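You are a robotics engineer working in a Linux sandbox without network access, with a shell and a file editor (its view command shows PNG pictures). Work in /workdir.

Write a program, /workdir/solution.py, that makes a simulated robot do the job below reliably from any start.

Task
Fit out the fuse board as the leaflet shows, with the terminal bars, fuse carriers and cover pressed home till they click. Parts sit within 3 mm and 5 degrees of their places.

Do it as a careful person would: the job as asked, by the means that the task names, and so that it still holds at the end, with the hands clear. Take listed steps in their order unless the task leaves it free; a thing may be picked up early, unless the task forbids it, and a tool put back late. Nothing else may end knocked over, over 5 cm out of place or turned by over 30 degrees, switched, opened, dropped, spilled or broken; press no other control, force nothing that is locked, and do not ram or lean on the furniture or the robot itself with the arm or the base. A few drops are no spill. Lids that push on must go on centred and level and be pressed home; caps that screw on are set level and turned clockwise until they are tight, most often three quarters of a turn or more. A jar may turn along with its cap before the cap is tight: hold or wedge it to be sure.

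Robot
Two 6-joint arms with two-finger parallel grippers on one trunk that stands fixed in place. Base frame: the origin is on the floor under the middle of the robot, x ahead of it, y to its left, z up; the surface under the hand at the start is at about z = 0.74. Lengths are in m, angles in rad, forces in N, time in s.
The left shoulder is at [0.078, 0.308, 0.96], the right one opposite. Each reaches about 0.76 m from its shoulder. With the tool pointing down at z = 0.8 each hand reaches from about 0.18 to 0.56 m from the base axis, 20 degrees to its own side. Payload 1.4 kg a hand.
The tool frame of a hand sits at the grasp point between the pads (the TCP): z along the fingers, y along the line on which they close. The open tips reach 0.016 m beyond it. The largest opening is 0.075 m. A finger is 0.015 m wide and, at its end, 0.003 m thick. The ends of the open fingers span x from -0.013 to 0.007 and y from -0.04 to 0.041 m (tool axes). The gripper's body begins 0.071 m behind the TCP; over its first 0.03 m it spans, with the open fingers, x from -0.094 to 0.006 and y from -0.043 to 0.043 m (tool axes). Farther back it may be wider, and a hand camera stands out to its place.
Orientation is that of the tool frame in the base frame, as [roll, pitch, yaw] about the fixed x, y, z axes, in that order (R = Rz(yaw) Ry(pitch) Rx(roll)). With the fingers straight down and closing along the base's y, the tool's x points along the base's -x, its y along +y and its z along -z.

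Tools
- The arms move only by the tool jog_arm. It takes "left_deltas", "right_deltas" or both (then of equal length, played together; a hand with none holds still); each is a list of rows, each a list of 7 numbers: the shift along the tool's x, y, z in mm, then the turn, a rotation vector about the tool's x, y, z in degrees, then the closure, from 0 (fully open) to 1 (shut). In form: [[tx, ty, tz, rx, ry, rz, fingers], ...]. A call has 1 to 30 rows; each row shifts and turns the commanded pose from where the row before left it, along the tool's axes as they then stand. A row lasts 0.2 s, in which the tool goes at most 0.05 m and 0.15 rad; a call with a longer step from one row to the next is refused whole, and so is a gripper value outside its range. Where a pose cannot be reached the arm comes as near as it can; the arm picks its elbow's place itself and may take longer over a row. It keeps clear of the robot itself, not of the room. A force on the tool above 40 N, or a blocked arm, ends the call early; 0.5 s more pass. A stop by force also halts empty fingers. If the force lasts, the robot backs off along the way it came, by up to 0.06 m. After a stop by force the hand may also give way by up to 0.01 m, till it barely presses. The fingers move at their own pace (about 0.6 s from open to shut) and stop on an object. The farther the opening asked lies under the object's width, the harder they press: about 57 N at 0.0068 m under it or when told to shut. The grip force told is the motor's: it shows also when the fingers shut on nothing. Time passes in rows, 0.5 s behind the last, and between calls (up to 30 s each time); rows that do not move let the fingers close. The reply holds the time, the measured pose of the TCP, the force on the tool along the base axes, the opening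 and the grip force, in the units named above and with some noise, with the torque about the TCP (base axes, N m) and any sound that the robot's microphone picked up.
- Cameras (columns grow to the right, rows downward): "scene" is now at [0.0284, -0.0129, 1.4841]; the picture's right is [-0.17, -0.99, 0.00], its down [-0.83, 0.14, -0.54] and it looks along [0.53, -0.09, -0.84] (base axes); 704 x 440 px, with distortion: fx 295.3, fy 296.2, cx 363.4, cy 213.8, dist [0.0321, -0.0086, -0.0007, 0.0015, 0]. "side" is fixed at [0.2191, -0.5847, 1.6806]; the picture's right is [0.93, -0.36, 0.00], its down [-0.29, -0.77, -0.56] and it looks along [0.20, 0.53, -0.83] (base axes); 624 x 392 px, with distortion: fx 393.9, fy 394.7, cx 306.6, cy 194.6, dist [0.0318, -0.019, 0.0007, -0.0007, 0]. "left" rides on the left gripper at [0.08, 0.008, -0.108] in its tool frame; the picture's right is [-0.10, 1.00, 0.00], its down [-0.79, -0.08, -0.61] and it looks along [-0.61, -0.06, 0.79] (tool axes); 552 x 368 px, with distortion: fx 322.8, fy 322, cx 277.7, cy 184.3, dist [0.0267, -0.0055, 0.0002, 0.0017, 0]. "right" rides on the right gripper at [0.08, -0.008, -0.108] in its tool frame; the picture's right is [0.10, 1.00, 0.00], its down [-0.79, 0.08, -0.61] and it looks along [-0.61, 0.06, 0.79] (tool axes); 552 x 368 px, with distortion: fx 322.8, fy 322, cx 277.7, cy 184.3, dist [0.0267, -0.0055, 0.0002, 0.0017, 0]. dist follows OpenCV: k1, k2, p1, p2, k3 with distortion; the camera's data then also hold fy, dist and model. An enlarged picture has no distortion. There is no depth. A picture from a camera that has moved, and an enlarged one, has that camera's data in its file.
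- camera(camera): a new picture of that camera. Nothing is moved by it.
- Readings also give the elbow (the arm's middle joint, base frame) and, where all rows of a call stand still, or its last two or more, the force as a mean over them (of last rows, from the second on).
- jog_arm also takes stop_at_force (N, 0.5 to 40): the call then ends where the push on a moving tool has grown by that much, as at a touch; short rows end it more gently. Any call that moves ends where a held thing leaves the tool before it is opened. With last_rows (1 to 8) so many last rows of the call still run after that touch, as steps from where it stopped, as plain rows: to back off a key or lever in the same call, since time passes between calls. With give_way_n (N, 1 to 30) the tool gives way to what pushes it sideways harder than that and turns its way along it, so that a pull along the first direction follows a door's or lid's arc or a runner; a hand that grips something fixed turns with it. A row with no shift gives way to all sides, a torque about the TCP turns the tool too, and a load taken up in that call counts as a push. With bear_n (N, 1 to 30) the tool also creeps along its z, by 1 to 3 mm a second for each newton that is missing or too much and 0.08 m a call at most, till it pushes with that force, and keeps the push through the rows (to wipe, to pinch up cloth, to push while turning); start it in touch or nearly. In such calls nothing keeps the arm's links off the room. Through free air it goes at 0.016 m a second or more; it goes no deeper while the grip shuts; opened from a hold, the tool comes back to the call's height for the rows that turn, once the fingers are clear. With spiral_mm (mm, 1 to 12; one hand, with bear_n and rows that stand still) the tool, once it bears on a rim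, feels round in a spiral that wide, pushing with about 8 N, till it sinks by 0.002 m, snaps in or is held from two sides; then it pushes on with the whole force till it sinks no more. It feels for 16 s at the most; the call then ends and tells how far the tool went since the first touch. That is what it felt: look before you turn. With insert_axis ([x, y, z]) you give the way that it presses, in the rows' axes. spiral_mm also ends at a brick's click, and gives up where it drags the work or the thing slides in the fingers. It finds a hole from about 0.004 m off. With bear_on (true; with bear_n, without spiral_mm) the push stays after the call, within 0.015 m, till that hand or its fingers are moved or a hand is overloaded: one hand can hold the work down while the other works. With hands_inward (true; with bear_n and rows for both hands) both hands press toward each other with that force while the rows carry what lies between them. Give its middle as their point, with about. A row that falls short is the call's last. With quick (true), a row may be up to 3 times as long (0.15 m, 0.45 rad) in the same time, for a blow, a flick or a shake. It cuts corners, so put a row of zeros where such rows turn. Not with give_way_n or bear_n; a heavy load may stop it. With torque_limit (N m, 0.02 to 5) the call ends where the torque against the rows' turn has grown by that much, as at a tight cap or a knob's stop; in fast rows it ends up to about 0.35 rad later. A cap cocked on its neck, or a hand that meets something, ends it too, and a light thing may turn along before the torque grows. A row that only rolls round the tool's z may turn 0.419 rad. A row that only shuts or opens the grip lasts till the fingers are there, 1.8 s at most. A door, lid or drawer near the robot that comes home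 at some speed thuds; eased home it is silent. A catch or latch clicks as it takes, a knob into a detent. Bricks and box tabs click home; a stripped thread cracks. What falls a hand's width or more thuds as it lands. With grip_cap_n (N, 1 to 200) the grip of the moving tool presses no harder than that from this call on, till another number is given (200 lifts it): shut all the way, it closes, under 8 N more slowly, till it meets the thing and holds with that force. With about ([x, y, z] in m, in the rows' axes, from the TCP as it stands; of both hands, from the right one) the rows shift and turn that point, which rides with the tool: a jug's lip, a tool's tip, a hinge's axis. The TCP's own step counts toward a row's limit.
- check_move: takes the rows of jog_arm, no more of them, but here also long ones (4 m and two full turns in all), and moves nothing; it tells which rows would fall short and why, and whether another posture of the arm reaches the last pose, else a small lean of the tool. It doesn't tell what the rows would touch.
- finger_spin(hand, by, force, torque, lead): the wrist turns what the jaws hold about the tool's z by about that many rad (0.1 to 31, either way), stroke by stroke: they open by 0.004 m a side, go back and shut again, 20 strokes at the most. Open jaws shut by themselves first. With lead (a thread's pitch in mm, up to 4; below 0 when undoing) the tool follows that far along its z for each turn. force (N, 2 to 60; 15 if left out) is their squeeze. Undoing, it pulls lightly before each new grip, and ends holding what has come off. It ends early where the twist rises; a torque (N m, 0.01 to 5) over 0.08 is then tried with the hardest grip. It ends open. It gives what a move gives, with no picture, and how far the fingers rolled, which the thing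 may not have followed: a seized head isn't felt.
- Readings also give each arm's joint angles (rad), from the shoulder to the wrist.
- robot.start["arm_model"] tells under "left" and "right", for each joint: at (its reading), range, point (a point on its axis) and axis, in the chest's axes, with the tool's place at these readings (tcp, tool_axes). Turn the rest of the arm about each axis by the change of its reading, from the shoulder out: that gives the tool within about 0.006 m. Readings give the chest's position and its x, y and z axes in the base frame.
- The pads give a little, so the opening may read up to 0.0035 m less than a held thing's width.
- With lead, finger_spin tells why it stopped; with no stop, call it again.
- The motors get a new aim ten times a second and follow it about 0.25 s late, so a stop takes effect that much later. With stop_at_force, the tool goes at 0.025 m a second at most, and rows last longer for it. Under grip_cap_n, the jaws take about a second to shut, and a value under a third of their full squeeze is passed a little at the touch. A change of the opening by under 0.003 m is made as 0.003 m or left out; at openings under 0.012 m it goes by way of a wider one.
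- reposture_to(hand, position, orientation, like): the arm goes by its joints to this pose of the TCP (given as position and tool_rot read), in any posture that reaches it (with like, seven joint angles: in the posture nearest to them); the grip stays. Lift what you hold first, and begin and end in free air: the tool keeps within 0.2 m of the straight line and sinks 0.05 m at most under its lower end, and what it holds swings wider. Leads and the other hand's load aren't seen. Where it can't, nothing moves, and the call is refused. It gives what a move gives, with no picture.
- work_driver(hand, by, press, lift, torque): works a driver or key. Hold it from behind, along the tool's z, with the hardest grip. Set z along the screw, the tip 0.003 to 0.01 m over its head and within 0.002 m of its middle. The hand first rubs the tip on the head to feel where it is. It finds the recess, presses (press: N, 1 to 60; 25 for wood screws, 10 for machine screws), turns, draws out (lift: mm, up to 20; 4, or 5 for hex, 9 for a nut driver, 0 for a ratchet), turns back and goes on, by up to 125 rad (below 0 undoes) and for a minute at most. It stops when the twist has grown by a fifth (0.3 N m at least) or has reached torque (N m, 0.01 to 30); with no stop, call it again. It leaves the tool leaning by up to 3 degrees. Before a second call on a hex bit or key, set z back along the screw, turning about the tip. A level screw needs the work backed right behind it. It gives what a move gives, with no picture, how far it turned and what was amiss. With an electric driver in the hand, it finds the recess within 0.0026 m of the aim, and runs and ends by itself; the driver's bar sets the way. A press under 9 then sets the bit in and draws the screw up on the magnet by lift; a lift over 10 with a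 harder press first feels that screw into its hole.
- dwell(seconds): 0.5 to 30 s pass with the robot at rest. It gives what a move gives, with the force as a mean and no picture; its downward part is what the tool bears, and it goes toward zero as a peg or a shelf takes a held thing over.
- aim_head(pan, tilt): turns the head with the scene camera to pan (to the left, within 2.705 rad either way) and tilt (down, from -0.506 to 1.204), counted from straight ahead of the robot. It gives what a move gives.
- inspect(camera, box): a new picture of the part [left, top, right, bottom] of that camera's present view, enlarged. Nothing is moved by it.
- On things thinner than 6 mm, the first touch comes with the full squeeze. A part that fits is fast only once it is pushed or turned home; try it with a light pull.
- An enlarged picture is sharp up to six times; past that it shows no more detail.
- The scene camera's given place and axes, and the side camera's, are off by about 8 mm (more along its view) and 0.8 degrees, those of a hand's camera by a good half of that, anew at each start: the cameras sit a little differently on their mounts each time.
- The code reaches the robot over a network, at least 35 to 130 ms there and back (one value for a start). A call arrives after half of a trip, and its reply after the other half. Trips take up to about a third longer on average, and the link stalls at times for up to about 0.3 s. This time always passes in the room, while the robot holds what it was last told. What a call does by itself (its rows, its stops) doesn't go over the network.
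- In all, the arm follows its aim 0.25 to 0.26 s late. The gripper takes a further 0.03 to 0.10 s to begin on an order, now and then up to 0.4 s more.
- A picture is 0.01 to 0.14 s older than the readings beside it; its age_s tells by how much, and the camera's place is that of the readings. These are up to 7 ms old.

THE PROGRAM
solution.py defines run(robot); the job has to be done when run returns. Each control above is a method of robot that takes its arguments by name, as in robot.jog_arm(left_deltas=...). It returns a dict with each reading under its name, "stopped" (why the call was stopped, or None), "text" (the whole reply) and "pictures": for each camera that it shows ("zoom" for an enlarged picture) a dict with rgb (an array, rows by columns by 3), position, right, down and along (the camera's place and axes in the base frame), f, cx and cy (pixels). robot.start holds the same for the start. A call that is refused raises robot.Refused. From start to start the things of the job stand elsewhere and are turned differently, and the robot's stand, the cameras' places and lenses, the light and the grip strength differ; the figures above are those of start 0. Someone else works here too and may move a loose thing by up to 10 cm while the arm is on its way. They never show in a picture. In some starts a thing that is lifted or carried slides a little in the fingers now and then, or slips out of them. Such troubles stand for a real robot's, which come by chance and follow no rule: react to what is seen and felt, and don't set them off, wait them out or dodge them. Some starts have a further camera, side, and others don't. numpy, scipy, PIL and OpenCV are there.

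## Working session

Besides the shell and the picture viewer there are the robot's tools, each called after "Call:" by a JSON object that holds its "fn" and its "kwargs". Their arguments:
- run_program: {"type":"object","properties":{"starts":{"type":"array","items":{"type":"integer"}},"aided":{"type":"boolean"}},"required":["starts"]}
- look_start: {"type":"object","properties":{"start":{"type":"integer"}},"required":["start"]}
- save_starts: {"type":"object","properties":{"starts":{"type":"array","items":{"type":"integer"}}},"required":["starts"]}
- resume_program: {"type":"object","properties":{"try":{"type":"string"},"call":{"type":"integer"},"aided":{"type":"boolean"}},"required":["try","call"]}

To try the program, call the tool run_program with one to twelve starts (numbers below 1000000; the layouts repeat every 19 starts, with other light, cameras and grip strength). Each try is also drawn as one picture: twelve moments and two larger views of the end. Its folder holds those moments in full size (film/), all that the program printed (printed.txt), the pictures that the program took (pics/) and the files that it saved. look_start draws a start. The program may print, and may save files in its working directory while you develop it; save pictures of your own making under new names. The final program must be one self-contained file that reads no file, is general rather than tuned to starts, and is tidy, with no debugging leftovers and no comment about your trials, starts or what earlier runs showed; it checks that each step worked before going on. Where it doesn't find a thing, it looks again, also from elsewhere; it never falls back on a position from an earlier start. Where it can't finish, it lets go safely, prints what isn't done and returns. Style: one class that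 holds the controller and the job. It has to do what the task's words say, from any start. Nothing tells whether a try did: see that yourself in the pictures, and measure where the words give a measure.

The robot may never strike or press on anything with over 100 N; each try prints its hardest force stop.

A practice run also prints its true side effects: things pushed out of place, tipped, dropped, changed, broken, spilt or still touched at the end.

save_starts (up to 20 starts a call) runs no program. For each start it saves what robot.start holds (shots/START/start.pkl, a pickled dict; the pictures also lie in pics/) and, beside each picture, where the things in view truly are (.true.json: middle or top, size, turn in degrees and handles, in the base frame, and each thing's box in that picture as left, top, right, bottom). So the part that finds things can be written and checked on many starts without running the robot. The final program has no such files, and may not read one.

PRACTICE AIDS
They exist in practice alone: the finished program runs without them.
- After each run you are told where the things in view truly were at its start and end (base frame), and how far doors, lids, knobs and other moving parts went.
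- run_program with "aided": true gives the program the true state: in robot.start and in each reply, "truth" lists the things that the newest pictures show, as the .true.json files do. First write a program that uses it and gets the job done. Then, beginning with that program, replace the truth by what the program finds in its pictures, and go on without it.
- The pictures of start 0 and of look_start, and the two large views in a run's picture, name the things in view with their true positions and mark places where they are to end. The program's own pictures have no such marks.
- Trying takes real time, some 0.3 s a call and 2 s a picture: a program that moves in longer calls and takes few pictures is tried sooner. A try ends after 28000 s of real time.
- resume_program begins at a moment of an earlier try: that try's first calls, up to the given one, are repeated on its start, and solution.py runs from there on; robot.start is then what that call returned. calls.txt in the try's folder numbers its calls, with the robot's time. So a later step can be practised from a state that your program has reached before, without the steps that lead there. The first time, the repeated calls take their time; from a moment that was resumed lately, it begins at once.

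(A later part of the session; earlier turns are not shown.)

```bash
cd /workdir; cat src/c_vision.py src/d_find.py
```

```text
# ---------------------------------------------------------------- pictures and model fitting

EDGES = np.array([(a, b, c, i, j) for a, b, c in ((0, 1, 2), (1, 2, 0), (2, 0, 1))
                  for i in (0, 1) for j in (0, 1)])
GAMMA = 2.2    # edges are placed in linear light, where blur does not shift them


def make_view(picture):
    """An enlarged picture with its camera's told pose and a mask of the pixels that may be used."""
    rgb = picture["rgb"].astype(np.float32)
    axes = Rotation.from_matrix(np.stack([picture[key] for key in ("right", "down", "along")], 1))
    return Record(rgb=cv2.GaussianBlur(rgb, (0, 0), 0.7), light=cv2.GaussianBlur((rgb / 255) ** GAMMA, (0, 0), 0.7),
                  size=np.array(rgb.shape[1::-1]),
                  f=picture["f"], centre=np.array([picture["cx"], picture["cy"]]),
                  told=frame(np.array(picture["position"]) * 1000, axes.as_matrix()),
                  free=np.ones(rgb.shape[:2], np.uint8))


def copied(view):
    return Record(**{**vars(view), "free": view.free.copy()})


def project(view, points):
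    return view.f * points[..., :2] / np.maximum(points[..., 2:], 1.0) + view.centre


def rays(view, pixels):
    flat = (np.asarray(pixels, float) - view.centre) / view.f
    return np.concatenate([flat, np.ones_like(flat[..., :1])], -1)


def on_plane(view, camera, pixels, height):
    """Where the pixels' rays meet the level plane at this height."""
    along = rays(view, pixels) @ camera[:3, :3].T
    return camera[:3, 3] + along * (height - camera[2, 3]) / np.minimum(along[..., 2:], -1e-3)


def sample(image, pixels):
    pixels = pixels.astype(np.float32)
    return cv2.remap(image, pixels[..., 0], pixels[..., 1], cv2.INTER_LINEAR, borderMode=cv2.BORDER_REPLICATE)


def tinted(colours):
    """Colours with their brightness played down, since shade changes it more than the hue."""
    colours = np.asarray(colours, np.float32)
    return colours - 0.6 * colours.mean(-1, keepdims=True)


def usable(view, pixels):
    whole = np.round(pixels).astype(np.int32)
    inside = np.clip(whole, 2, np.int32(view.size - 3))
    return (whole == inside).all(-1) & (view.free[inside[..., 1], inside[..., 0]] > 0)


def hide(view, points, margin):
    """Bars the outline of these points (camera frame), grown by some pixels, from use."""
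    hull = cv2.convexHull(np.round(project(view, points)).astype(np.int32))
    cv2.fillConvexPoly(view.free, hull, 0)
    cv2.polylines(view.free, [hull], True, 0, 2 * int(margin) + 1)


def hide_hand(view, tool, opening):
    margin = 1.5 + view.f / 110
    for piece, side in product(FINGER, (-1, 1)):
        hide(view, apply(tool, (piece + (0, opening / 2, 0)) * (1, side, 1)), margin)
    hide(view, apply(tool, list(product([9], (-90, 90), (-63, -120)))), margin)


def cast(scene, directions):
    """What each ray meets among (model, pose) pairs: depth, colour, face axis, model and box number."""
    count = len(directions)
    hit = Record(depth=np.full(count, np.inf), colour=np.tile(np.array(RGB["table"], float), (count, 1)),
                 face=np.full(count, 2), model=np.full(count, -1), box=np.full(count, -1))
    for number, (model, pose) in enumerate(scene):
        along = directions @ pose[:3, :3]
        along = np.where(np.abs(along) < 1e-9, 1e-9, along)[:, None]
        low, high = ((model.span[:, :, end] - inverse(pose)[:3, 3]) / along for end in (0, 1))
        near = np.minimum(low, high)
        depth = near.max(2)
        depth = np.where((depth <= np.maximum(low, high).min(2)) & (depth > 0), depth, np.inf)
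        ray = np.flatnonzero(depth.min(1) < hit.depth)
        box = depth[ray].argmin(1)
        hit.depth[ray], hit.colour[ray] = depth[ray, box], model.colour[box]
        hit.face[ray], hit.model[ray], hit.box[ray] = near[ray, box].argmax(1), number, box
    hit.shaded = hit.colour * np.where(hit.face == 2, 1.0, 0.8)[:, None]
    return hit


def edge_axes(view, pose, points, directions):
    """The pixels of points on a model's edges, with the edges' tangents and normals there."""
    pixels = project(view, apply(pose, points))
    tangent = project(view, apply(pose, points + 0.1 * directions)) - pixels
    tangent /= np.linalg.norm(tangent, axis=1)[:, None] + 1e-12
    return pixels, tangent, tangent[:, ::-1] * (-1, 1)


def outline(view, model, pose, others, creases):
    """Points on the model's edges that should show, with the change of colour expected across them."""
    eye = inverse(pose)[:3, 3]
    marks = [np.empty((0, 3))]
    for box, (edge, (a, b, c, i, j)) in product(np.flatnonzero(model.weight > 0), enumerate(EDGES)):
        span, radius = model.span[box], model.radius[box]
        facing = int((eye[b] - span[b, i]) * (2 * i - 1) > 0) + int((eye[c] - span[c, j]) * (2 * j - 1) > 0)
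        if facing == 0 or (facing == 2 and (radius > 0.6 or not creases)):
            continue
        line = np.empty((40, 3))
        line[:, a], line[:, b], line[:, c] = np.linspace(*span[a] + (radius, -radius), 40), span[b, i], span[c, j]
        seen = apply(pose, line)
        pixels = project(view, seen)
        near = (seen[:, 2] > 10) & (np.abs(pixels - view.size / 2) < 0.6 * view.size).all(1)
        run = np.r_[0, np.cumsum(np.linalg.norm(np.diff(pixels, axis=0), axis=1) * (near[1:] & near[:-1]))]
        at = np.interp(np.arange(2.5, run[-1] - 2, 4.0), run, line[:, a])
        marks.append(np.c_[np.full(len(at), box), np.full(len(at), edge), at])
    box, edge, at = np.concatenate(marks).T
    box, n = box.astype(int), np.arange(len(at))
    a, b, c, i, j = EDGES[edge.astype(int)].T
    points, along, inward = np.zeros((3, len(at), 3))
    points[n, a], points[n, b], points[n, c] = at, model.span[box, b, i], model.span[box, c, j]
    along[n, a], inward[n, b], inward[n, c] = 1, 1 - 2 * i, 1 - 2 * j
    pixels, _, normal = edge_axes(view, pose, points, along)
    far_left, left, right, far_right = (cast([(model, pose), *others], rays(view, pixels + side * normal))
                                        for side in (-2.0, -0.3, 0.3, 2.0))
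    crease = (far_left.colour == far_right.colour).all(1)
    keep = (usable(view, pixels)
            & (((left.model == 0) & (left.box == box)) | ((right.model == 0) & (right.box == box)))
            & (np.minimum(left.depth, right.depth) > apply(pose, points)[:, 2] * (1 - 4 / view.f) - 0.3)
            & (left.colour == far_left.colour).all(1) & (right.colour == far_right.colour).all(1)
            & (~crease | ((far_left.face != far_right.face) & creases)))
    outward = np.cross(along, points - eye)
    outward *= (-np.sign((outward * inward).sum(1)) / np.linalg.norm(outward, axis=1))[:, None]
    points += model.radius[box][:, None] * (inward + outward)
    grooves = model.grooves[usable(view, project(view, apply(pose, model.grooves))) & (eye[2] > model.grooves[:, 2])]
    ones = np.ones(len(grooves))
    return Record(points=np.r_[points[keep], grooves], along=np.r_[along[keep], np.outer(ones, (1, 0, 0))],
                  change=np.r_[(far_right.shaded - far_left.shaded)[keep], 0 * grooves],
                  crease=np.r_[crease[keep], ones == 0], weight=np.r_[model.weight[box][keep], ones],
                  groove=np.r_[np.zeros(keep.sum(), bool), ones == 1])


def find_edges(view, pose, marks, reach):
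    """The picture's edge nearest to each mark, within some pixels: its place, normal and strength."""
    pixels, tangent, normal = edge_axes(view, pose, marks.points, marks.along)
    offsets = np.arange(-reach - 2, reach + 2.1, 0.5)
    across = pixels[:, None] + offsets[None, :, None] * normal[:, None]
    profile = sum(sample(view.light, across + k * tangent[:, None]) for k in (-1.2, 0, 1.2)) / 3
    profile *= 255 / GAMMA * (profile.mean(1, keepdims=True) + 0.003) ** (1 / GAMMA - 1)
    change, offsets = profile[:, 4:] - profile[:, :-4], offsets[2:-2]
    hollow = (profile[:, 4:] + profile[:, :-4] - 2 * profile[:, 2:-2]).sum(2)
    expected = marks.change / (np.linalg.norm(marks.change, axis=1)[:, None] + 1e-6)
    size = np.where(marks.groove[:, None], hollow, np.linalg.norm(change, axis=2))
    response = np.where((marks.crease | marks.groove)[:, None], size, (change * expected[:, None]).sum(2))
    response *= usable(view, across[:, 2:-2])
    before, here, after = response[:, :-2], response[:, 1:-1], response[:, 2:]
    peak = (here >= before) & (here > after) & (before != 0) & (after != 0)
    score = (peak * np.maximum(here, 0) ** 1.5 / (np.abs(size[:, 1:-1]) + 1e-6)
             * np.exp(-0.5 * (offsets[1:-1] / (0.8 * reach + 1)) ** 2))
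    best = np.arange(len(score)), score.argmax(1)
    bend = np.minimum(before[best] - 2 * here[best] + after[best], -1e-6)
    offset = offsets[1:-1][best[1]] + 0.5 * np.clip(0.5 * (before[best] - after[best]) / bend, -1, 1)
    return pixels + offset[:, None] * normal, normal, np.clip((here[best] - 5) / 25, 0, 1) * (score[best] > 0)


def fit_edges(view, model, pose, prior, cov, others=(), reaches=(6, 4, 3, 2)):
    """Refines a pose (camera frame); gives it with its covariance and the share of edges that agree."""
    information = np.linalg.inv(cov)
    for reach in reaches:
        marks = outline(view, model, pose, others, reach <= 3)
        if (~marks.crease).sum() < 8:
            return Record(pose=pose, cov=cov, quality=0.0)
        found, normal, strength = find_edges(view, pose, marks, reach)
        for round_ in range(5):
            seen = apply(pose, marks.points)
            miss = ((found - project(view, seen)) * normal).sum(1)
            slope = np.c_[normal, -(normal * seen[:, :2]).sum(1) / seen[:, 2]] * view.f / seen[:, 2:] @ pose[:3, :3]
            slope = np.c_[slope, np.cross(marks.points, slope)]
            scale = max(0.5, reach * (0.6 - 0.09 * round_))
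            weight = strength * marks.weight / (2 * scale * (1 + (miss / scale) ** 2)) ** 2
            total = (slope.T * weight) @ slope + information
            pose = pose @ step(np.linalg.solve(total, slope.T @ (weight * miss) - information @ between(prior, pose)))
    agree = (np.abs(miss) < 1.2) & (strength > 0.1)
    return Record(pose=pose, cov=np.linalg.inv(total), quality=agree[~marks.crease].mean())


def colour_marks(view, model, pose, others, rng):
    """Points on and beside the model, most of them near its edges, with their expected colours."""
    ends = corners(model)[np.tile(model.weight > 0, 8)]
    seen = apply(pose, ends)
    pixels, pad = project(view, seen), 12 * view.f / max(np.median(seen[:, 2]), 60)
    low, high = np.maximum(pixels.min(0) - pad, -0.15 * view.size), np.minimum(pixels.max(0) + pad, 1.15 * view.size)
    if (high - low < 8).any():
        return None
    cell = np.sqrt(np.prod(high - low) / 9000)
    grid = np.stack(np.meshgrid(*(np.arange(a, b, cell) for a, b in zip(low, high))), -1)
    directions = rays(view, grid.reshape(-1, 2))
    hit = cast([(model, pose), *others], directions)
    points = np.where((hit.model >= 0)[:, None], apply(inverse(pose), directions * np.minimum(hit.depth, 1e4)[:, None]),
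                      on_plane(view, inverse(pose), grid.reshape(-1, 2), ends[:, 2].min()))
    beside = np.linalg.norm((points - np.clip(points, ends.min(0), ends.max(0)))[:, :2], axis=1) < 12
    image = hit.shaded.reshape(*grid.shape[:2], 3)
    contrast = np.linalg.norm(image - cv2.GaussianBlur(image, (0, 0), 3), axis=2).ravel()
    chance = (np.minimum(contrast, 30) + 4) * beside
    if np.count_nonzero(chance) < 30:
        return None
    chosen = rng.choice(len(points), min(500, np.count_nonzero(chance)), replace=False, p=chance / chance.sum())
    return points[chosen], hit.shaded[chosen]


def search_pose(view, model, prior, cov, others=(), tries=1200):
    """Cross-entropy search around a prior pose, scored by how expected and seen colours correlate."""
    rng = np.random.default_rng(0)
    mean, scatter = np.zeros(6), cov
    for round_ in range(5):
        if round_ in (0, 2):
            marks = colour_marks(view, model, prior @ step(mean), others, rng)
            if marks is None:
                return prior, 0.0
        twists = rng.multivariate_normal(mean, scatter, tries * (1 if round_ else 2), method="eigh")
        twists[0] = mean
        axes = prior[:3, :3] @ Rotation.from_rotvec(twists[:, 3:]).as_matrix()
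        points = np.float32(marks[0]) @ np.float32(axes.transpose(0, 2, 1))
        pixels = np.float32(project(view, points + np.float32(apply(prior, twists[:, :3]))[:, None]))
        blurred = cv2.GaussianBlur(tinted(view.rgb), (0, 0), np.clip(0.12 * np.median(pixels.std(0)), 1, 6))
        used = usable(view, pixels)[..., None].astype(np.float32)
        count = used.sum(1, keepdims=True) + 1e-3
        seen, wanted = sample(blurred, pixels), tinted(marks[1])[None]
        seen, wanted = (used * (colours - (used * colours).sum(1, keepdims=True) / count) for colours in (seen, wanted))
        match = (seen * wanted).sum((1, 2)) / np.sqrt((seen ** 2).sum((1, 2)) * (wanted ** 2).sum((1, 2)) + 1e-3)
        match *= np.minimum(1, count.ravel() / (0.7 * np.median(count) + 10))
        score = match - 0.004 * ((twists @ np.linalg.inv(cov)) * twists).sum(1)
        best = np.argsort(-score)[:30]
        mean = np.average(twists[best], 0, np.exp((score[best] - score[best[0]]) / 0.03))
        scatter = 1.3 * np.cov(twists[best].T) + 0.002 * cov
    return prior @ step(mean), match[best[0]]


def locate(view, model, prior, cov, others=(), tries=1200):
    """A model's pose in the camera's frame: a coarse search by colour, then a fit to the edges."""
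    pose, match = search_pose(view, model, prior, cov, others, tries)
    fit = fit_edges(view, model, pose, prior, 2 * cov, others)
    fit.match = match
    return fit


def locate_part(view, model, prior, cov, others, tries):
    """Like locate; but a row of screws also fits when it is whole screws off, so those places are compared."""
    shifts = both_ways((SCREWS_Y.step, 2 * SCREWS_Y.step)) if len(model.grooves) else [0]
    return max((locate(view, model, prior @ frame((0, shift, 0)), cov, others, tries) for shift in shifts),
               key=lambda fit: fit.match + fit.quality)


def find_apex(view, pixel):
    """The topmost point of the dark fingertip that is expected near this pixel, or None."""
    zoom = 4 * view.f / 323
    reach = int(9 * zoom)
    patch = cv2.getRectSubPix(view.rgb, (2 * reach + 1,) * 2, tuple(map(float, pixel)))
    grey = cv2.resize(patch, None, fx=4, fy=4, interpolation=cv2.INTER_CUBIC).max(2)
    dark, light = np.percentile(grey, 1.5), np.median(grey[:len(grey) // 2])
    _, labels, stats, _ = cv2.connectedComponentsWithStats((grey < (dark + light) / 2).astype(np.uint8))
    rising = [n for n, (_, top, _, height, _) in enumerate(stats)
              if n and top > 0 and top + height == len(grey) and height > 4 * zoom]
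    if light < dark + 45 or not rising:
        return None
    finger = max(rising, key=lambda n: stats[n, 4])
    top = stats[finger, 1]
    columns = np.nonzero(labels[top:top + int(3 * zoom)] == finger)[1]
    if np.ptp(columns) > 14 * zoom:
        return None
    return pixel - reach + np.array([columns.mean() + 0.5, top]) / 4 - 0.5


# ---------------------------------------------------------------- finding things on the table

MAP_X, MAP_Y, CELL = (240, 860), (-570, 570), 2.0


def table_map(views, camera):
    """The table as seen from straight above, pieced together from pictures of one camera."""
    x, y = np.meshgrid(np.arange(*MAP_X, CELL), np.arange(*MAP_Y, CELL))
    points = np.dstack([x, y, np.full(x.shape, TABLE_Z + 8)])
    pixels = [project(view, apply(inverse(camera), points)) for view in views]
    source = np.argmin([np.abs(p / view.size - 0.5).max(2) for p, view in zip(pixels, views)], 0)
    image = np.choose(source[..., None], [sample(view.rgb, p) for p, view in zip(pixels, views)])
    shown = np.choose(source, [usable(view, p) for p, view in zip(pixels, views)])
    grey = shown & (np.ptp(image, axis=2) < 0.25 * image.max(2)) & (image.max(2) > 60)
    image *= (RGB["table"] / np.median(image[grey if grey.any() else shown], 0)).astype(np.float32)
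    image[~shown] = RGB["table"]
    hue, saturation, value = cv2.split(cv2.cvtColor(image, cv2.COLOR_RGB2HSV))
    grounds = dict(table=(saturation < 0.17) & (value > 80) & (value < 215),
                   wood=(np.abs(hue - 35) < 10) & (saturation > 0.25) & (saturation < 0.75))
    return Record(rgb=image, image=tinted(image), grounds=grounds, points=points, source=source,
                  views=views, camera=camera)


def contrasts(chart, size, ground):
    """For each heading of a rectangle: how its colour differs from this ground around it, all over the map."""
    reach = int((np.hypot(*size) / 2 + 20) / CELL)
    x, y = np.meshgrid(*[np.arange(-reach, reach + 1) * CELL] * 2)
    power = (chart.image ** 2).sum(2)
    result = {}
    for yaw in range(0, 180, 12):
        c, s = np.cos(np.radians(yaw)), np.sin(np.radians(yaw))
        outside = np.maximum(np.abs(c * x + s * y) - size[0] / 2, np.abs(c * y - s * x) - size[1] / 2)
        body, band = (mask.astype(np.float32) / mask.sum() for mask in (outside < 0, np.abs(outside - 10) < 3))
        inner, outer = cv2.filter2D(chart.image, -1, body), cv2.filter2D(chart.image, -1, band)
        scatter = cv2.filter2D(power, -1, (body + band) / 2) - (((inner + outer) / 2) ** 2).sum(2)
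        share = np.minimum(cv2.filter2D(chart.grounds[ground].astype(np.float32), -1, band) / 0.5, 1)
        result[yaw] = (inner - outer) * (share / (2 * np.sqrt(np.maximum(scatter, 0) + 9)))[..., None]
    return result


def spots(chart, contrast, colour, ground, count):
    """The places that look most like a rectangle of this colour on that ground: point, heading and view."""
    direction = tinted(RGB[colour]) - tinted(RGB[ground])
    scores = np.array([layer @ direction for layer in contrast.values()]) / np.linalg.norm(direction)
    best = scores.max(0)
    for _ in range(count):
        cell = np.unravel_index(best.argmax(), best.shape)
        if best[cell] < 0.3:
            return
        yield chart.points[cell], list(contrast)[scores[:, cell[0], cell[1]].argmax()], chart.views[chart.source[cell]]
        best[np.linalg.norm(chart.points - chart.points[cell], axis=2) < 28] = 0


def make_thing(kind, colour, pose, ground="table"):
    """A loose part. One that has been handled may have fallen over; one that a picture has shown has a score."""
    return Record(kind=kind, colour=colour, pose=pose, ground=ground, model=part_model(kind, colour, ground == "wood"),
                  flat=True, handled=False, score=None, doubt=spread((3, 3, 1), (0.3, 0.3, 5)))


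def same_place(thing, other):
    shift = np.linalg.norm((thing.pose - other.pose)[:3, 3])
    return thing.colour == other.colour and shift < 10 and abs(thing.pose[:3, 0] @ other.pose[:3, 0]) > 0.98


def find_parts(chart, wanted):
    """The upright parts on the map, as many of each (kind, colour) as the list names at most."""
    eye, found = chart.camera[:3, 3], []
    for kind, shape in KINDS.items():
        ground, height = ("wood", RACK_TOP) if kind == "carrier" else ("table", 0.0)
        colours = [colour for name, colour in wanted if name == kind]
        contrast = contrasts(chart, np.maximum(shape.size[:2], 14), ground) if colours else None
        for colour in sorted(set(colours)):
            for point, yaw, view in spots(chart, contrast, colour, ground, colours.count(colour) + 3):
                middle = TABLE_Z + height + shape.base + shape.size[2] / 2
                x, y, _ = eye + (point - eye) * (middle - eye[2]) / (point[2] - eye[2])
                thing, fits = make_thing(kind, colour, frame((x, y, TABLE_Z + height)), ground), []
                for other in (0, -20, 20):
                    fits.append(locate(view, thing.model, inverse(chart.camera) @ thing.pose @ spin(z=yaw + other),
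                                       spread((4, 4, 0.3), (0.1, 0.1, 10)), tries=300))
                    if fits[-1].match < 0.55 or fits[-1].quality > 0.65:
                        break
                fit = max(fits, key=lambda fit: fit.match + 0.5 * fit.quality)
                thing.pose = levelled(chart.camera @ fit.pose, TABLE_Z + height)
                thing.score = fit.match + 0.5 * fit.quality
                if fit.match > 0.45 and fit.quality > 0.3:
                    found.append(thing)
    things, missing, scene = [], list(wanted), []
    for thing in sorted(found, key=lambda thing: -thing.score):
        top = apply(thing.pose, [(0, 0, top_of(thing.kind) - 3)]) - eye
        if (thing.kind, thing.colour) in missing and cast(scene, top).depth[0] > 1.01:
            things.append(thing)
            missing.remove((thing.kind, thing.colour))
            scene.append((thing.model, frame(-eye) @ thing.pose))
    return things


def find_board(view):
    """The board's rough pose from a picture of the whole table: the dark patch of its size."""
    chart, model, fits = table_map([view], view.told), solid(board_blocks()), []
    dark = chart.image.mean(2) < 0.65 * tinted(RGB["table"]).mean()
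    for patch in cv2.findContours(dark.astype(np.uint8), cv2.RETR_EXTERNAL, cv2.CHAIN_APPROX_SIMPLE)[0]:
        (column, row), sides, angle = cv2.minAreaRect(patch)
        if np.abs(np.sort(sides) * CELL - (160, 330)).max() < 50:
            for yaw in angle + np.array([0, 180]) + 90 * (sides[0] < sides[1]):
                pose = frame((MAP_X[0] + column * CELL - 12, MAP_Y[0] + row * CELL, TABLE_Z)) @ spin(z=yaw)
                fits.append(search_pose(view, model, inverse(view.told) @ pose, spread((12, 12, 8), (1, 1, 3))))
    pose, match = max(fits, key=lambda fit: fit[1], default=(None, 0.0))
    return view.told @ pose if match > 0.5 else None


def find_leaflet(view, camera, board):
    """The leaflet that leans behind the board, as a model with its pose, or None."""
    model, slope = solid(leaflet_blocks()), spin(x=LEAFLET_SLOPE)
    doubt = carried(spread((45, 30, 1), (0.5, 0.2, 6)), inverse(slope))
    fits = [search_pose(view, model, inverse(camera) @ board @ frame((x, y, 0)) @ slope, doubt, tries=500)
            for x, y in product((-70, 0, 70), (180, 250))]
    pose, match = search_pose(view, model, max(fits, key=lambda fit: fit[1])[0], doubt / 16)
    note('leaflet', match, (camera @ pose)[:3, 3], heading(camera @ pose)) #DEV
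    return (model, camera @ pose) if match > 0.45 else None
```

```bash
cd /workdir; cat src/d_gone.py src/e_arm.py
```

```text
# ---------------------------------------------------------------- parts that have fallen

ASKEW_DOUBT = spread(4, 4)    # of the pose of a part that does not lie flat


def hue_gaps(colours, colour):
    """The angles by which colours, in whatever shade, differ from this one and from the nearest ground's."""
    lengths = np.linalg.norm(colours, axis=-1) + 1
    own, *grounds = (np.arccos(np.minimum(colours @ (other / np.linalg.norm(other)) / lengths, 1))
                     for other in np.float32([colour, RGB["table"], RGB["wood"]]))
    return own, np.minimum(*grounds)


def patches(chart, colour):
    """Points a little over the table in line with the largest patches of a colour on the map."""
    own, ground = hue_gaps(chart.rgb, RGB[colour])
    mask = (own < 0.12) & (chart.rgb.min(2) > 190) if colour == "white" else own < np.minimum(ground, 0.35)
    for operation in cv2.MORPH_CLOSE, cv2.MORPH_OPEN:
        mask = cv2.morphologyEx(mask.astype(np.uint8), operation, np.ones((3, 3)))
    _, _, stats, middles = cv2.connectedComponentsWithStats(mask)
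    points = [chart.points[int(middles[n, 1]), int(middles[n, 0])] for n in 1 + np.argsort(-stats[1:, 4])
              if 150 < stats[n, 4] * CELL ** 2 < 5000]
    eye = chart.camera[:3, 3]
    return [point + (eye - point) * 12 / (eye - point)[2] for point in points[:3]]


def wire_scores(view, image, half, axes, middles, gap):
    """How well the edges of a box show, for many poses (camera frame); the image's last layer marks its hue."""
    a, b, c, i, j = EDGES.T
    unit, depths = np.eye(3), middles[:, 2:]
    centres = ((2 * i - 1) * half[b])[:, None] * unit[b] + ((2 * j - 1) * half[c])[:, None] * unit[c]
    ends = (centres + end * (half[a] - 1.5)[:, None] * unit[a] for end in (-1, 1))
    first, last = (np.float32(project(view, end @ axes.transpose(0, 2, 1) + middles[:, None])) for end in ends)
    eye = -np.einsum("nij,ni->nj", axes, middles)
    widths = np.array([(eye[:, n] * (2 * side - 1) - half[n]) * 2 * half[across] / depths
                       for n, side, across in ((b, i, c), (c, j, b))])
    length = np.linalg.norm(last - first, axis=2) + 1e-3
    normal = (last - first)[..., ::-1] * np.float32((-1, 1)) / length[..., None]
    outward = np.sign((normal * (first - project(view, middles)[:, None])).sum(2))
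    normal *= np.float32(outward * gap * view.f / depths)[..., None]
    line = first[:, :, None] + (last - first)[:, :, None] * np.linspace(0.05, 0.95, 6, dtype=np.float32)[:, None]
    inner, outer = (sample(image, (line + side * normal[:, :, None]).reshape(-1, 72, 2)).reshape(-1, 12, 6, 4)
                    for side in (-1, 1))
    change = np.abs(inner - outer)[..., :3].sum(3) / (inner + outer + 20)[..., :3].sum(3)
    change *= inner[..., 3] / (change + 0.04)
    rim = (change * (1 - 0.5 * outer[..., 3])).mean(2) - 0.15
    crease = ((change * outer[..., 3]).mean(2) - 0.15) * np.clip(widths.min(0) / 8 - 0.125, 0, 0.5)
    return (length * depths / view.f * np.choose((widths > 0).sum(0), (0, rim, crease))).sum(1) / (4 * half.sum())


def find_box(view, camera, kind, point):
    """Particle search for a part's body near a point: a score, whether it lies flat, and the pose of its middle."""
    rng, eye, shape = np.random.default_rng(0), inverse(camera), KINDS[kind]
    colour = np.median(sample(view.rgb, project(view, apply(eye, point + rng.normal(0, 3, (1, 200, 3)))))[0], 0)
    own, ground = hue_gaps(view.rgb, colour)
    alike = np.clip(1 + (ground - 0.5 * own) / 0.07, 0, 1) * np.clip((0.55 - own) / 0.15, 0, 1)
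    image, half = np.float32(np.dstack([view.rgb, alike * view.free])), np.array(shape.size) / 2 - 0.3 * shape.radius
    flat, middles = np.arange(1600) < 400, np.tile(point, (1600, 1))
    lying = Rotation.from_rotvec(np.outer(rng.uniform(0, 7, 400), (0, 0, 1))).as_matrix()
    axes = np.r_[lying @ rng.choice(QUARTER_TURNS, 400)[:, :3, :3], Rotation.random(1200, 0).as_matrix()]
    for gap in np.geomspace(4, 1, 22):
        tries = 6000 // len(flat)
        axes, middles, flat = (np.repeat(column, tries, 0) for column in (axes, middles, flat))
        twists = gap * rng.normal(0, 1, (len(flat), 6)) * rng.uniform(0.1, 0.9, (len(flat), 1))
        twists[::tries], twists[flat, 3:5] = 0, 0
        axes, middles = Rotation.from_rotvec(0.05 * twists[:, 3:]).as_matrix() @ axes, middles + twists[:, :3]
        score = (wire_scores(view, image, half, eye[:3, :3] @ axes, apply(eye, middles), gap)
                 - ((middles - point)[:, 2] / 150) ** 2 + 0.07 * flat)
        best = score.reshape(-1, tries).argmax(1) + np.arange(0, len(flat), tries)
        best = best[np.argsort(-score[best])]
        best = np.concatenate([group[:int(0.83 * len(group)) + 1] for group in (best[flat[best]], best[~flat[best]])])
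        axes, middles, flat, score = axes[best], middles[best], flat[best], score[best]
    return score.max(), flat[score.argmax()], frame(middles[score.argmax()], axes[score.argmax()])


def markings(view, kind, colour, pose):
    """How much speaks for this pose (camera frame) of a part, among those that fill the same box.

    A bar has screws on top and holes in its sides, a shield has funnels round the holes in its top,
    and a carrier has print on top and blades below.
    """
    def grid(centre, size):
        steps = (np.linspace(-side / 2, side / 2, int(4 * side) + 1) for side in size)
        return np.stack(np.meshgrid(*steps), -1).reshape(int(4 * size[1]) + 1, -1, 3) + centre

    def seen(points):
        return sample(view.rgb, project(view, apply(pose, points))) + 1

    def odd(colours, plain):
        return np.linalg.norm(colours - plain, axis=-1) / np.linalg.norm(plain, axis=-1)

    eye, top, score = inverse(pose @ middle_of(kind))[:3, 3], top_of(kind), 0.0
    eye /= np.linalg.norm(eye)
    if kind == "bar":
        for y in SCREWS_Y[1:]:
            (screw, beside), (hole, solid_side) = ([seen(grid((x, y + shift, z), size)).mean((0, 1)) for shift in (0, -5.5)]
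                                                   for x, z, size in ((0, top + 0.5, (3, 3, 0)), (5 * np.sign(eye[0]), 6.5, (0, 2, 3))))
            score += max(eye[2], 0) * (np.clip(5 * (screw - beside)[2] / beside[0], 0, 1) - 0.4) / 3
            score += abs(eye[0]) * (np.clip(2.5 * (1 - hole.sum() / solid_side.sum()), 0, 1) - 0.4) / 3
        return score
    for y in BLADES_Y:
        face = seen(grid((0, y, top * (eye[2] > 0)), (14, 11, 0)))
        plain = np.median(face, (0, 1))
        if kind == "shield":
            change = odd(face, plain)
            hole = cv2.dilate((change > change.max() / 2).astype(np.uint8), np.ones((9, 9)))
            score += eye[2] * (np.clip(20 * ((change > 0.07) & (hole == 0)).mean(), 0, 1) - 0.4)
            continue
        inked = ((face - plain) / ((0 if colour in ("white", "yellow") else 256) - plain)).min(2)
        inked *= face[..., 2] > 0.8 * face[..., 0] * min(1, plain[2] / plain[0])
        score += 4 * max(eye[2], 0) * (np.clip(inked / 0.15, 0, 1).mean() - 0.09)
        blade, aside = grid((0, y, -10), (0, 0, 14)), np.cross(eye, (0, 0, 1)) / np.hypot(*eye[:2])
        aside *= np.abs(aside) @ (3, 1, 0) + 1.5
        apart = np.minimum(*(odd(seen(blade), seen(blade + side * aside)) for side in (-1, 1)))[0]
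        shown = cast([(body_model(kind, colour), pose)], apply(pose, blade[0])).depth > 1
        score += (shown * (np.minimum(apart / 0.25, 1) - 0.35)).mean()
    return score


def examine(view, camera, kind, colour, point, around):
    """The part that may lie near this point in any way at all, with a score."""
    (score, flat, box), size, poses = find_box(view, camera, kind, point), np.array(KINDS[kind].size), []
    for angle in (0, 180, 90, 270) if abs(size[0] - size[2]) < 5 else (0, 180):
        pose = box @ spin(y=angle) @ inverse(middle_of(kind))
        lie, prior = lie_of(pose), inverse(camera) @ pose
        fit = fit_edges(view, turned_model(body_model(kind, colour), lie), prior @ lie, prior @ lie,
                        spread(2, (1.5, 1.5, 3) if flat else 3), reaches=(4, 3, 2))
        poses.append((markings(view, kind, colour, fit.pose @ inverse(lie)), camera @ fit.pose @ inverse(lie)))
    note('examined', kind, colour, point, score, flat, *(f'| {s:.2f} t{np.degrees(np.arccos(p[2, 2])):.0f}' for s, p in poses)) #DEV
    pose = max(poses, key=lambda pair: pair[0])[1]
    pose, body = levelled(pose) if flat else pose, surface_points(body_model(kind, colour))
    towards = camera[:3, 3] - pose[:3, 3]
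    lowest = apply(pose, corners(part_model(kind, colour)))[:, 2].min()
    for height in np.arange(0, 70, 1.5):
        rested = frame(towards / towards[2] * (TABLE_Z + height - lowest)) @ pose
        if clearance(apply(rested, body), around) > -2.5:
            break
    thing = make_thing(kind, colour, raised(rested, 1.5 * (height > 0)))
    thing.score, thing.flat, thing.handled = score, flat, True
    thing.doubt = spread((4, 4, 2 + 2 * (height > 0)), (0.3, 0.3, 5)) if flat else ASKEW_DOUBT
    return thing

# ---------------------------------------------------------------- arm kinematics

JOINTS = [0, 1, 3, 4, 5, 6]
STIFFNESS = np.array([75, 75, 75, 12, 12, 12]) * 1000.0    # N mm per rad
MOST_GIVE = np.radians(7.5)    # a joint that trails its aim by much more counts as blocked
ELBOW_STRAIGHT = np.radians(14)
WRIST, WRIST_REACH = (-44, 0, -166), 615.0    # the wrist in the tool frame, and a bound on its reach

# An arm's errors: joint offsets, sag under gravity, the arm's base and its tool.
ERROR_MEAN = np.r_[np.zeros(6), np.radians([0, 0.7, 0, 1.8, 2, 0]), np.zeros(12)]
ERROR_SPREAD = np.r_[np.radians([1, 1.2, 1.2, 2, 2, 2]), np.radians([0.01, 0.7, 0.7, 1.2, 1.5, 0.5]),
                     14, 14, 6, np.radians([0.6, 0.6, 0.8]), 1.5, 1.5, 1.5, np.radians([0.4, 0.4, 0.4])]
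ERROR_DRIFT = 0.01 * ERROR_SPREAD + np.r_[np.zeros(12), 0.4, 0.4, 0.5, np.zeros(9)]


def make_arm(name, start):
    model = start["arm_model"][name]
    chest = frame(np.array(start["chest position"]) * 1000,
                  Rotation.from_matrix(np.array(start["chest axes"]).T).as_matrix())
    axes = np.array(model["axis"])[JOINTS] @ chest[:3, :3].T
    tool_axes = Rotation.from_matrix(np.array(model["tool_axes"]).T).as_matrix()
    low, high = np.array(model["range"])[JOINTS].T
    low[2] = ELBOW_STRAIGHT
    return Record(name=name, side=1 if name == "left" else -1, low=low, high=high,
                  at=np.array(model["at"])[JOINTS], axes=axes / np.linalg.norm(axes, axis=1)[:, None],
                  points=apply(chest, np.array(model["point"])[JOINTS] * 1000),
                  home=chest @ frame(np.array(model["tcp"]) * 1000, tool_axes),
                  error=ERROR_MEAN.copy(), cov=np.diag(ERROR_SPREAD ** 2),
                  trim=np.zeros(3), closure=0.0, held=None, goal=None, failures=[])


def forward(arm, joints):
    """The tool's pose as it would be read at these joint angles, and its Jacobian."""
    pose, points, axes = np.eye(4), np.empty((6, 3)), np.empty((6, 3))
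    for n, (point, axis, angle) in enumerate(zip(arm.points, arm.axes, joints - arm.at)):
        points[n], axes[n] = apply(pose, point), pose[:3, :3] @ axis
        turned = turn(axis * angle)
        pose = pose @ frame(point - turned @ point, turned)
    pose = pose @ arm.home
    return pose, np.r_[np.cross(axes, pose[:3, 3] - points).T, axes.T]


def solve(arm, target, joints=None):
    """Joint angles within the ranges that come nearest to a pose, and the miss in mm."""
    if joints is None:
        towards = target[:3, 3] - arm.points[0]
        joints = np.array([np.arctan2(towards[1], towards[0]) * arm.axes[0, 2], 1.0, 1.2, 0.5, 1.57, 0.0])
    scale, misses = np.array([1, 1, 1, 200, 200, 200]), [np.inf] * 2
    for _ in range(25):
        pose, jacobian = forward(arm, joints)
        miss = (between(pose, target).reshape(2, 3) @ pose[:3, :3].T).ravel() * scale
        misses.append(np.linalg.norm(miss))
        if misses[-1] < 0.01 or 0.99 < misses[-1] / misses[-3] < 1.01:
            break
        jacobian = jacobian * scale[:, None]
        change = np.linalg.solve(jacobian.T @ jacobian + 30 * np.eye(6), jacobian.T @ miss)
        joints = np.clip(joints + change * min(1, 0.4 / np.abs(change).max()), arm.low, arm.high)
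    return joints, misses[-1]


def give(arm, joints, force, lever):
    """How far the joints' aims must lead for a push with this force at this offset from the tool."""
    return forward(arm, joints)[1].T @ np.r_[force, np.cross(lever, force)] / STIFFNESS


def bent(arm, joints, error):
    """How far the joints truly are from their readings."""
    pose, jacobian = forward(arm, joints)
    weight_at = pose[:3, :3] @ (-40, 0, -110)
    lever = -(jacobian[2] + np.cross(jacobian[3:].T, weight_at)[:, 2])
    return error[:6] + error[6:12] * lever / 300


def base_shift(arm, error):
    return frame(arm.points[0]) @ step(error[12:18]) @ frame(-arm.points[0])


def true_pose(arm, joints, error=None):
    error = arm.error if error is None else error
    return base_shift(arm, error) @ forward(arm, joints + bent(arm, joints, error))[0] @ step(error[18:])


def joints_for(arm, target):
    """The joint readings that truly put the tool at this pose, and the room that they leave.

    The room is the distance in mm to the arm's full stretch, or less if a joint is near its stop.
    Near full stretch the elbow's friction reads as a large force and stops the arm.
    """
    joints, miss = solve(arm, inverse(base_shift(arm, arm.error)) @ target @ inverse(step(arm.error[18:])))
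    joints = joints - bent(arm, joints - bent(arm, joints, arm.error), arm.error)
    slack = 128 * (1 - np.cos(joints[2] - ELBOW_STRAIGHT))
    return joints, min(slack, *85 * np.minimum(joints - arm.low, arm.high - joints)) if miss < 0.1 else -miss


def drawn_back(arm, pose, room):
    """The pose, or the nearest one towards the shoulder that leaves this much room."""
    towards = (arm.points[0] - pose[:3, 3]) * (1, 1, 0)
    poses = [frame(towards * back / np.linalg.norm(towards)) @ pose for back in range(0, 80, 4)]
    return next((nearer for nearer in poses if joints_for(arm, nearer)[1] >= room), pose)


def error_slopes(arm):
    """How the tool's present pose, in its own axes, changes with each of the arm's errors."""
    pose = true_pose(arm, arm.joints)
    return np.array([between(pose, true_pose(arm, arm.joints, arm.error + nudge)) / 1e-4
                     for nudge in 1e-4 * np.eye(len(arm.error))]).T


def learn(arm, seen, cov):
    """Kalman update of the arm's errors from a sighting of its tool's pose."""
    slopes = error_slopes(arm)
    arm.cov = arm.cov + np.diag(ERROR_DRIFT ** 2)
    gain = arm.cov @ slopes.T @ np.linalg.inv(slopes @ arm.cov @ slopes.T + cov + spread(0.7, 0.15))
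    arm.error = arm.error + gain @ between(true_pose(arm, arm.joints), seen)
    arm.cov = arm.cov - gain @ slopes @ arm.cov


def tool_doubt(arm):
    """Covariance of the tool's true pose, in its own axes."""
    slopes = error_slopes(arm)
    return slopes @ arm.cov @ slopes.T + spread(1.0, 0.25)


def pointing(position, yaw=0.0, lean=0.0):
    """A tool pose with the fingers down, leant away from its camera and turned about the vertical."""
    return frame(position) @ spin(z=yaw) @ spin(y=180 - lean)


def fingertips(opening):
    return np.array(list(product((-6, 6), (-opening / 2, opening / 2), [APEX[2]])))


def depth_of_grip(model, pose, tool, width):
    """How far the fingertips lie under the top of a part."""
    return apply(pose, corners(model))[:, 2].max() - apply(tool, fingertips(width))[:, 2].min()


def grasp(kind, lean, flip=0.0, roll=0.0, skew=0.0):
    """The tool's pose in a part's frame. With roll or skew the closing fingers have to turn the part."""
    shape = KINDS[kind]
    pose = spin(z=flip + skew) @ spin(y=roll) @ pointing((0, 0, 0), 90, lean)
    tips, pinch = apply(pose, fingertips(shape.size[0])), apply(pose, (np.clip(lean / 10, -2, 2), 0, 12))
    return frame((-pinch[0], -pinch[1], shape.tip - tips[:, 2].min())) @ pose


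@cache
def all_grips(kind):
    """Ways to take a part from all round, across each of its sides that the fingers can span."""
    model, grips = part_model(kind, "white"), []
    for axis, closing in enumerate((spin(z=90), spin(), spin(x=90))):
        width, shifts = KINDS[kind].size[axis], (0,) if axis == 1 else (0, -12, 12)
        for flip, angle, shift, depth, slack in product((0, 180), range(0, 360, 5), shifts, (2, -1), (14, 8)):
            grip = (middle_of(kind) @ frame((0, shift, 0)) @ closing @ spin(z=flip) @ spin(y=angle)
                    @ frame((0, 0, depth - APEX[2])))
            if width < 60 and clearance(hand_points(width + 8), [(model, inverse(grip))]) > 2.5:
                grips.append(Record(way=(axis, flip, angle), grip=grip, hold=grip, width=width, opening=width + slack,
                                    cost=abs(shift) + 2 * (2 - depth) + 14 - slack))
    return grips


def awkwardness(tool, opening):
    """A cost for how far a hand leans and how near it comes to the table."""
    if tool[2, 2] > -0.4:
        return np.inf
    gap = apply(tool, hand_points(opening))[:, 2].min() - TABLE_Z
    return np.inf if gap < 0.3 else 3 * max(0, 4 - gap) + 25 * (1 + tool[2, 2])


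@cache
def opening_for(kind, lean, roll, skew, slack):
    """The opening at which the fingers pass beside a part with this much to spare."""
    part = [(solid([block(0, 0, KINDS[kind].base, KINDS[kind].size, "white")]), inverse(grasp(kind, lean, 0, roll, skew)))]
    openings = np.arange(KINDS[kind].size[0] + slack, FULL_OPENING, 2)
    return next((opening for opening in openings if clearance(hand_points(opening), part) > 0.4 * slack), FULL_OPENING)


def hook(kind, lie, lean, beyond):
    """The shut hand's pose in a part's frame: leant across the part, its tips beyond the far upper edge."""
    pose, side = spin(y=-lean) @ pointing((0, 0, 0), 90), np.sign(lean)
    touch = apply(pose, (0, side * (3 + 0.18 * beyond), APEX[2] - beyond))
    edge = KINDS[kind].size @ np.abs(lie[:3, :3]) * (side, 0, 1) / 2
    return middle_of(kind) @ lie @ frame(edge - touch) @ pose


def poking(point, yaw, lean):
    """The shut hand's pose with the lowest edge of its tips on a point."""
    pose = pointing((0, 0, 0), yaw, lean)
    return frame(point - apply(pose, (np.clip(lean, -6, 6), 0, APEX[2]))) @ pose


@cache
def hand_points(opening):
    """Points on the fingers, the gripper's body and the camera, in the tool frame."""
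    points = [(x, side * (opening / 2 + y), APEX[2] - up) for up in np.r_[0:30:4, 30:80:10]
              for x in np.linspace(-6 - up - 0.6 * max(up - 28, 0), 6, 4 + int(up / 8))
              for y in (0, 3 + 0.18 * up + 0.2 * max(up - 28, 0)) for side in (-1, 1)]
    body = product(np.linspace(-94, 6, 7), np.linspace(-43, 43, 6), (-71, -101))
    camera = product((60, 80, 100), (-26, -9, 9, 26), (-128, -108, -88))
    return np.array([*points, *body, *camera])


def surface_points(model):
    return np.concatenate([list(product(*(np.linspace(*side, int(np.ptp(side) / 10) + 2) for side in span)))
                           for span in model.span])


def clearance(points, obstacles, least=30.0):
    """The least distance of points from the boxes of (model, pose) pairs, if under a bound; below zero inside one."""
    for model, pose in obstacles:
        local = apply(inverse(pose), points)
        low, high = model.span[:, :, 0], model.span[:, :, 1]
        near = local[(np.maximum(low.min(0) - local, local - high.max(0)) < max(least, 0)).all(1), None]
        outside = np.maximum(low - near, near - high)
        least = (np.linalg.norm(np.maximum(outside, 0), axis=2) + np.minimum(outside.max(2), 0)).min(initial=least)
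    return least
```

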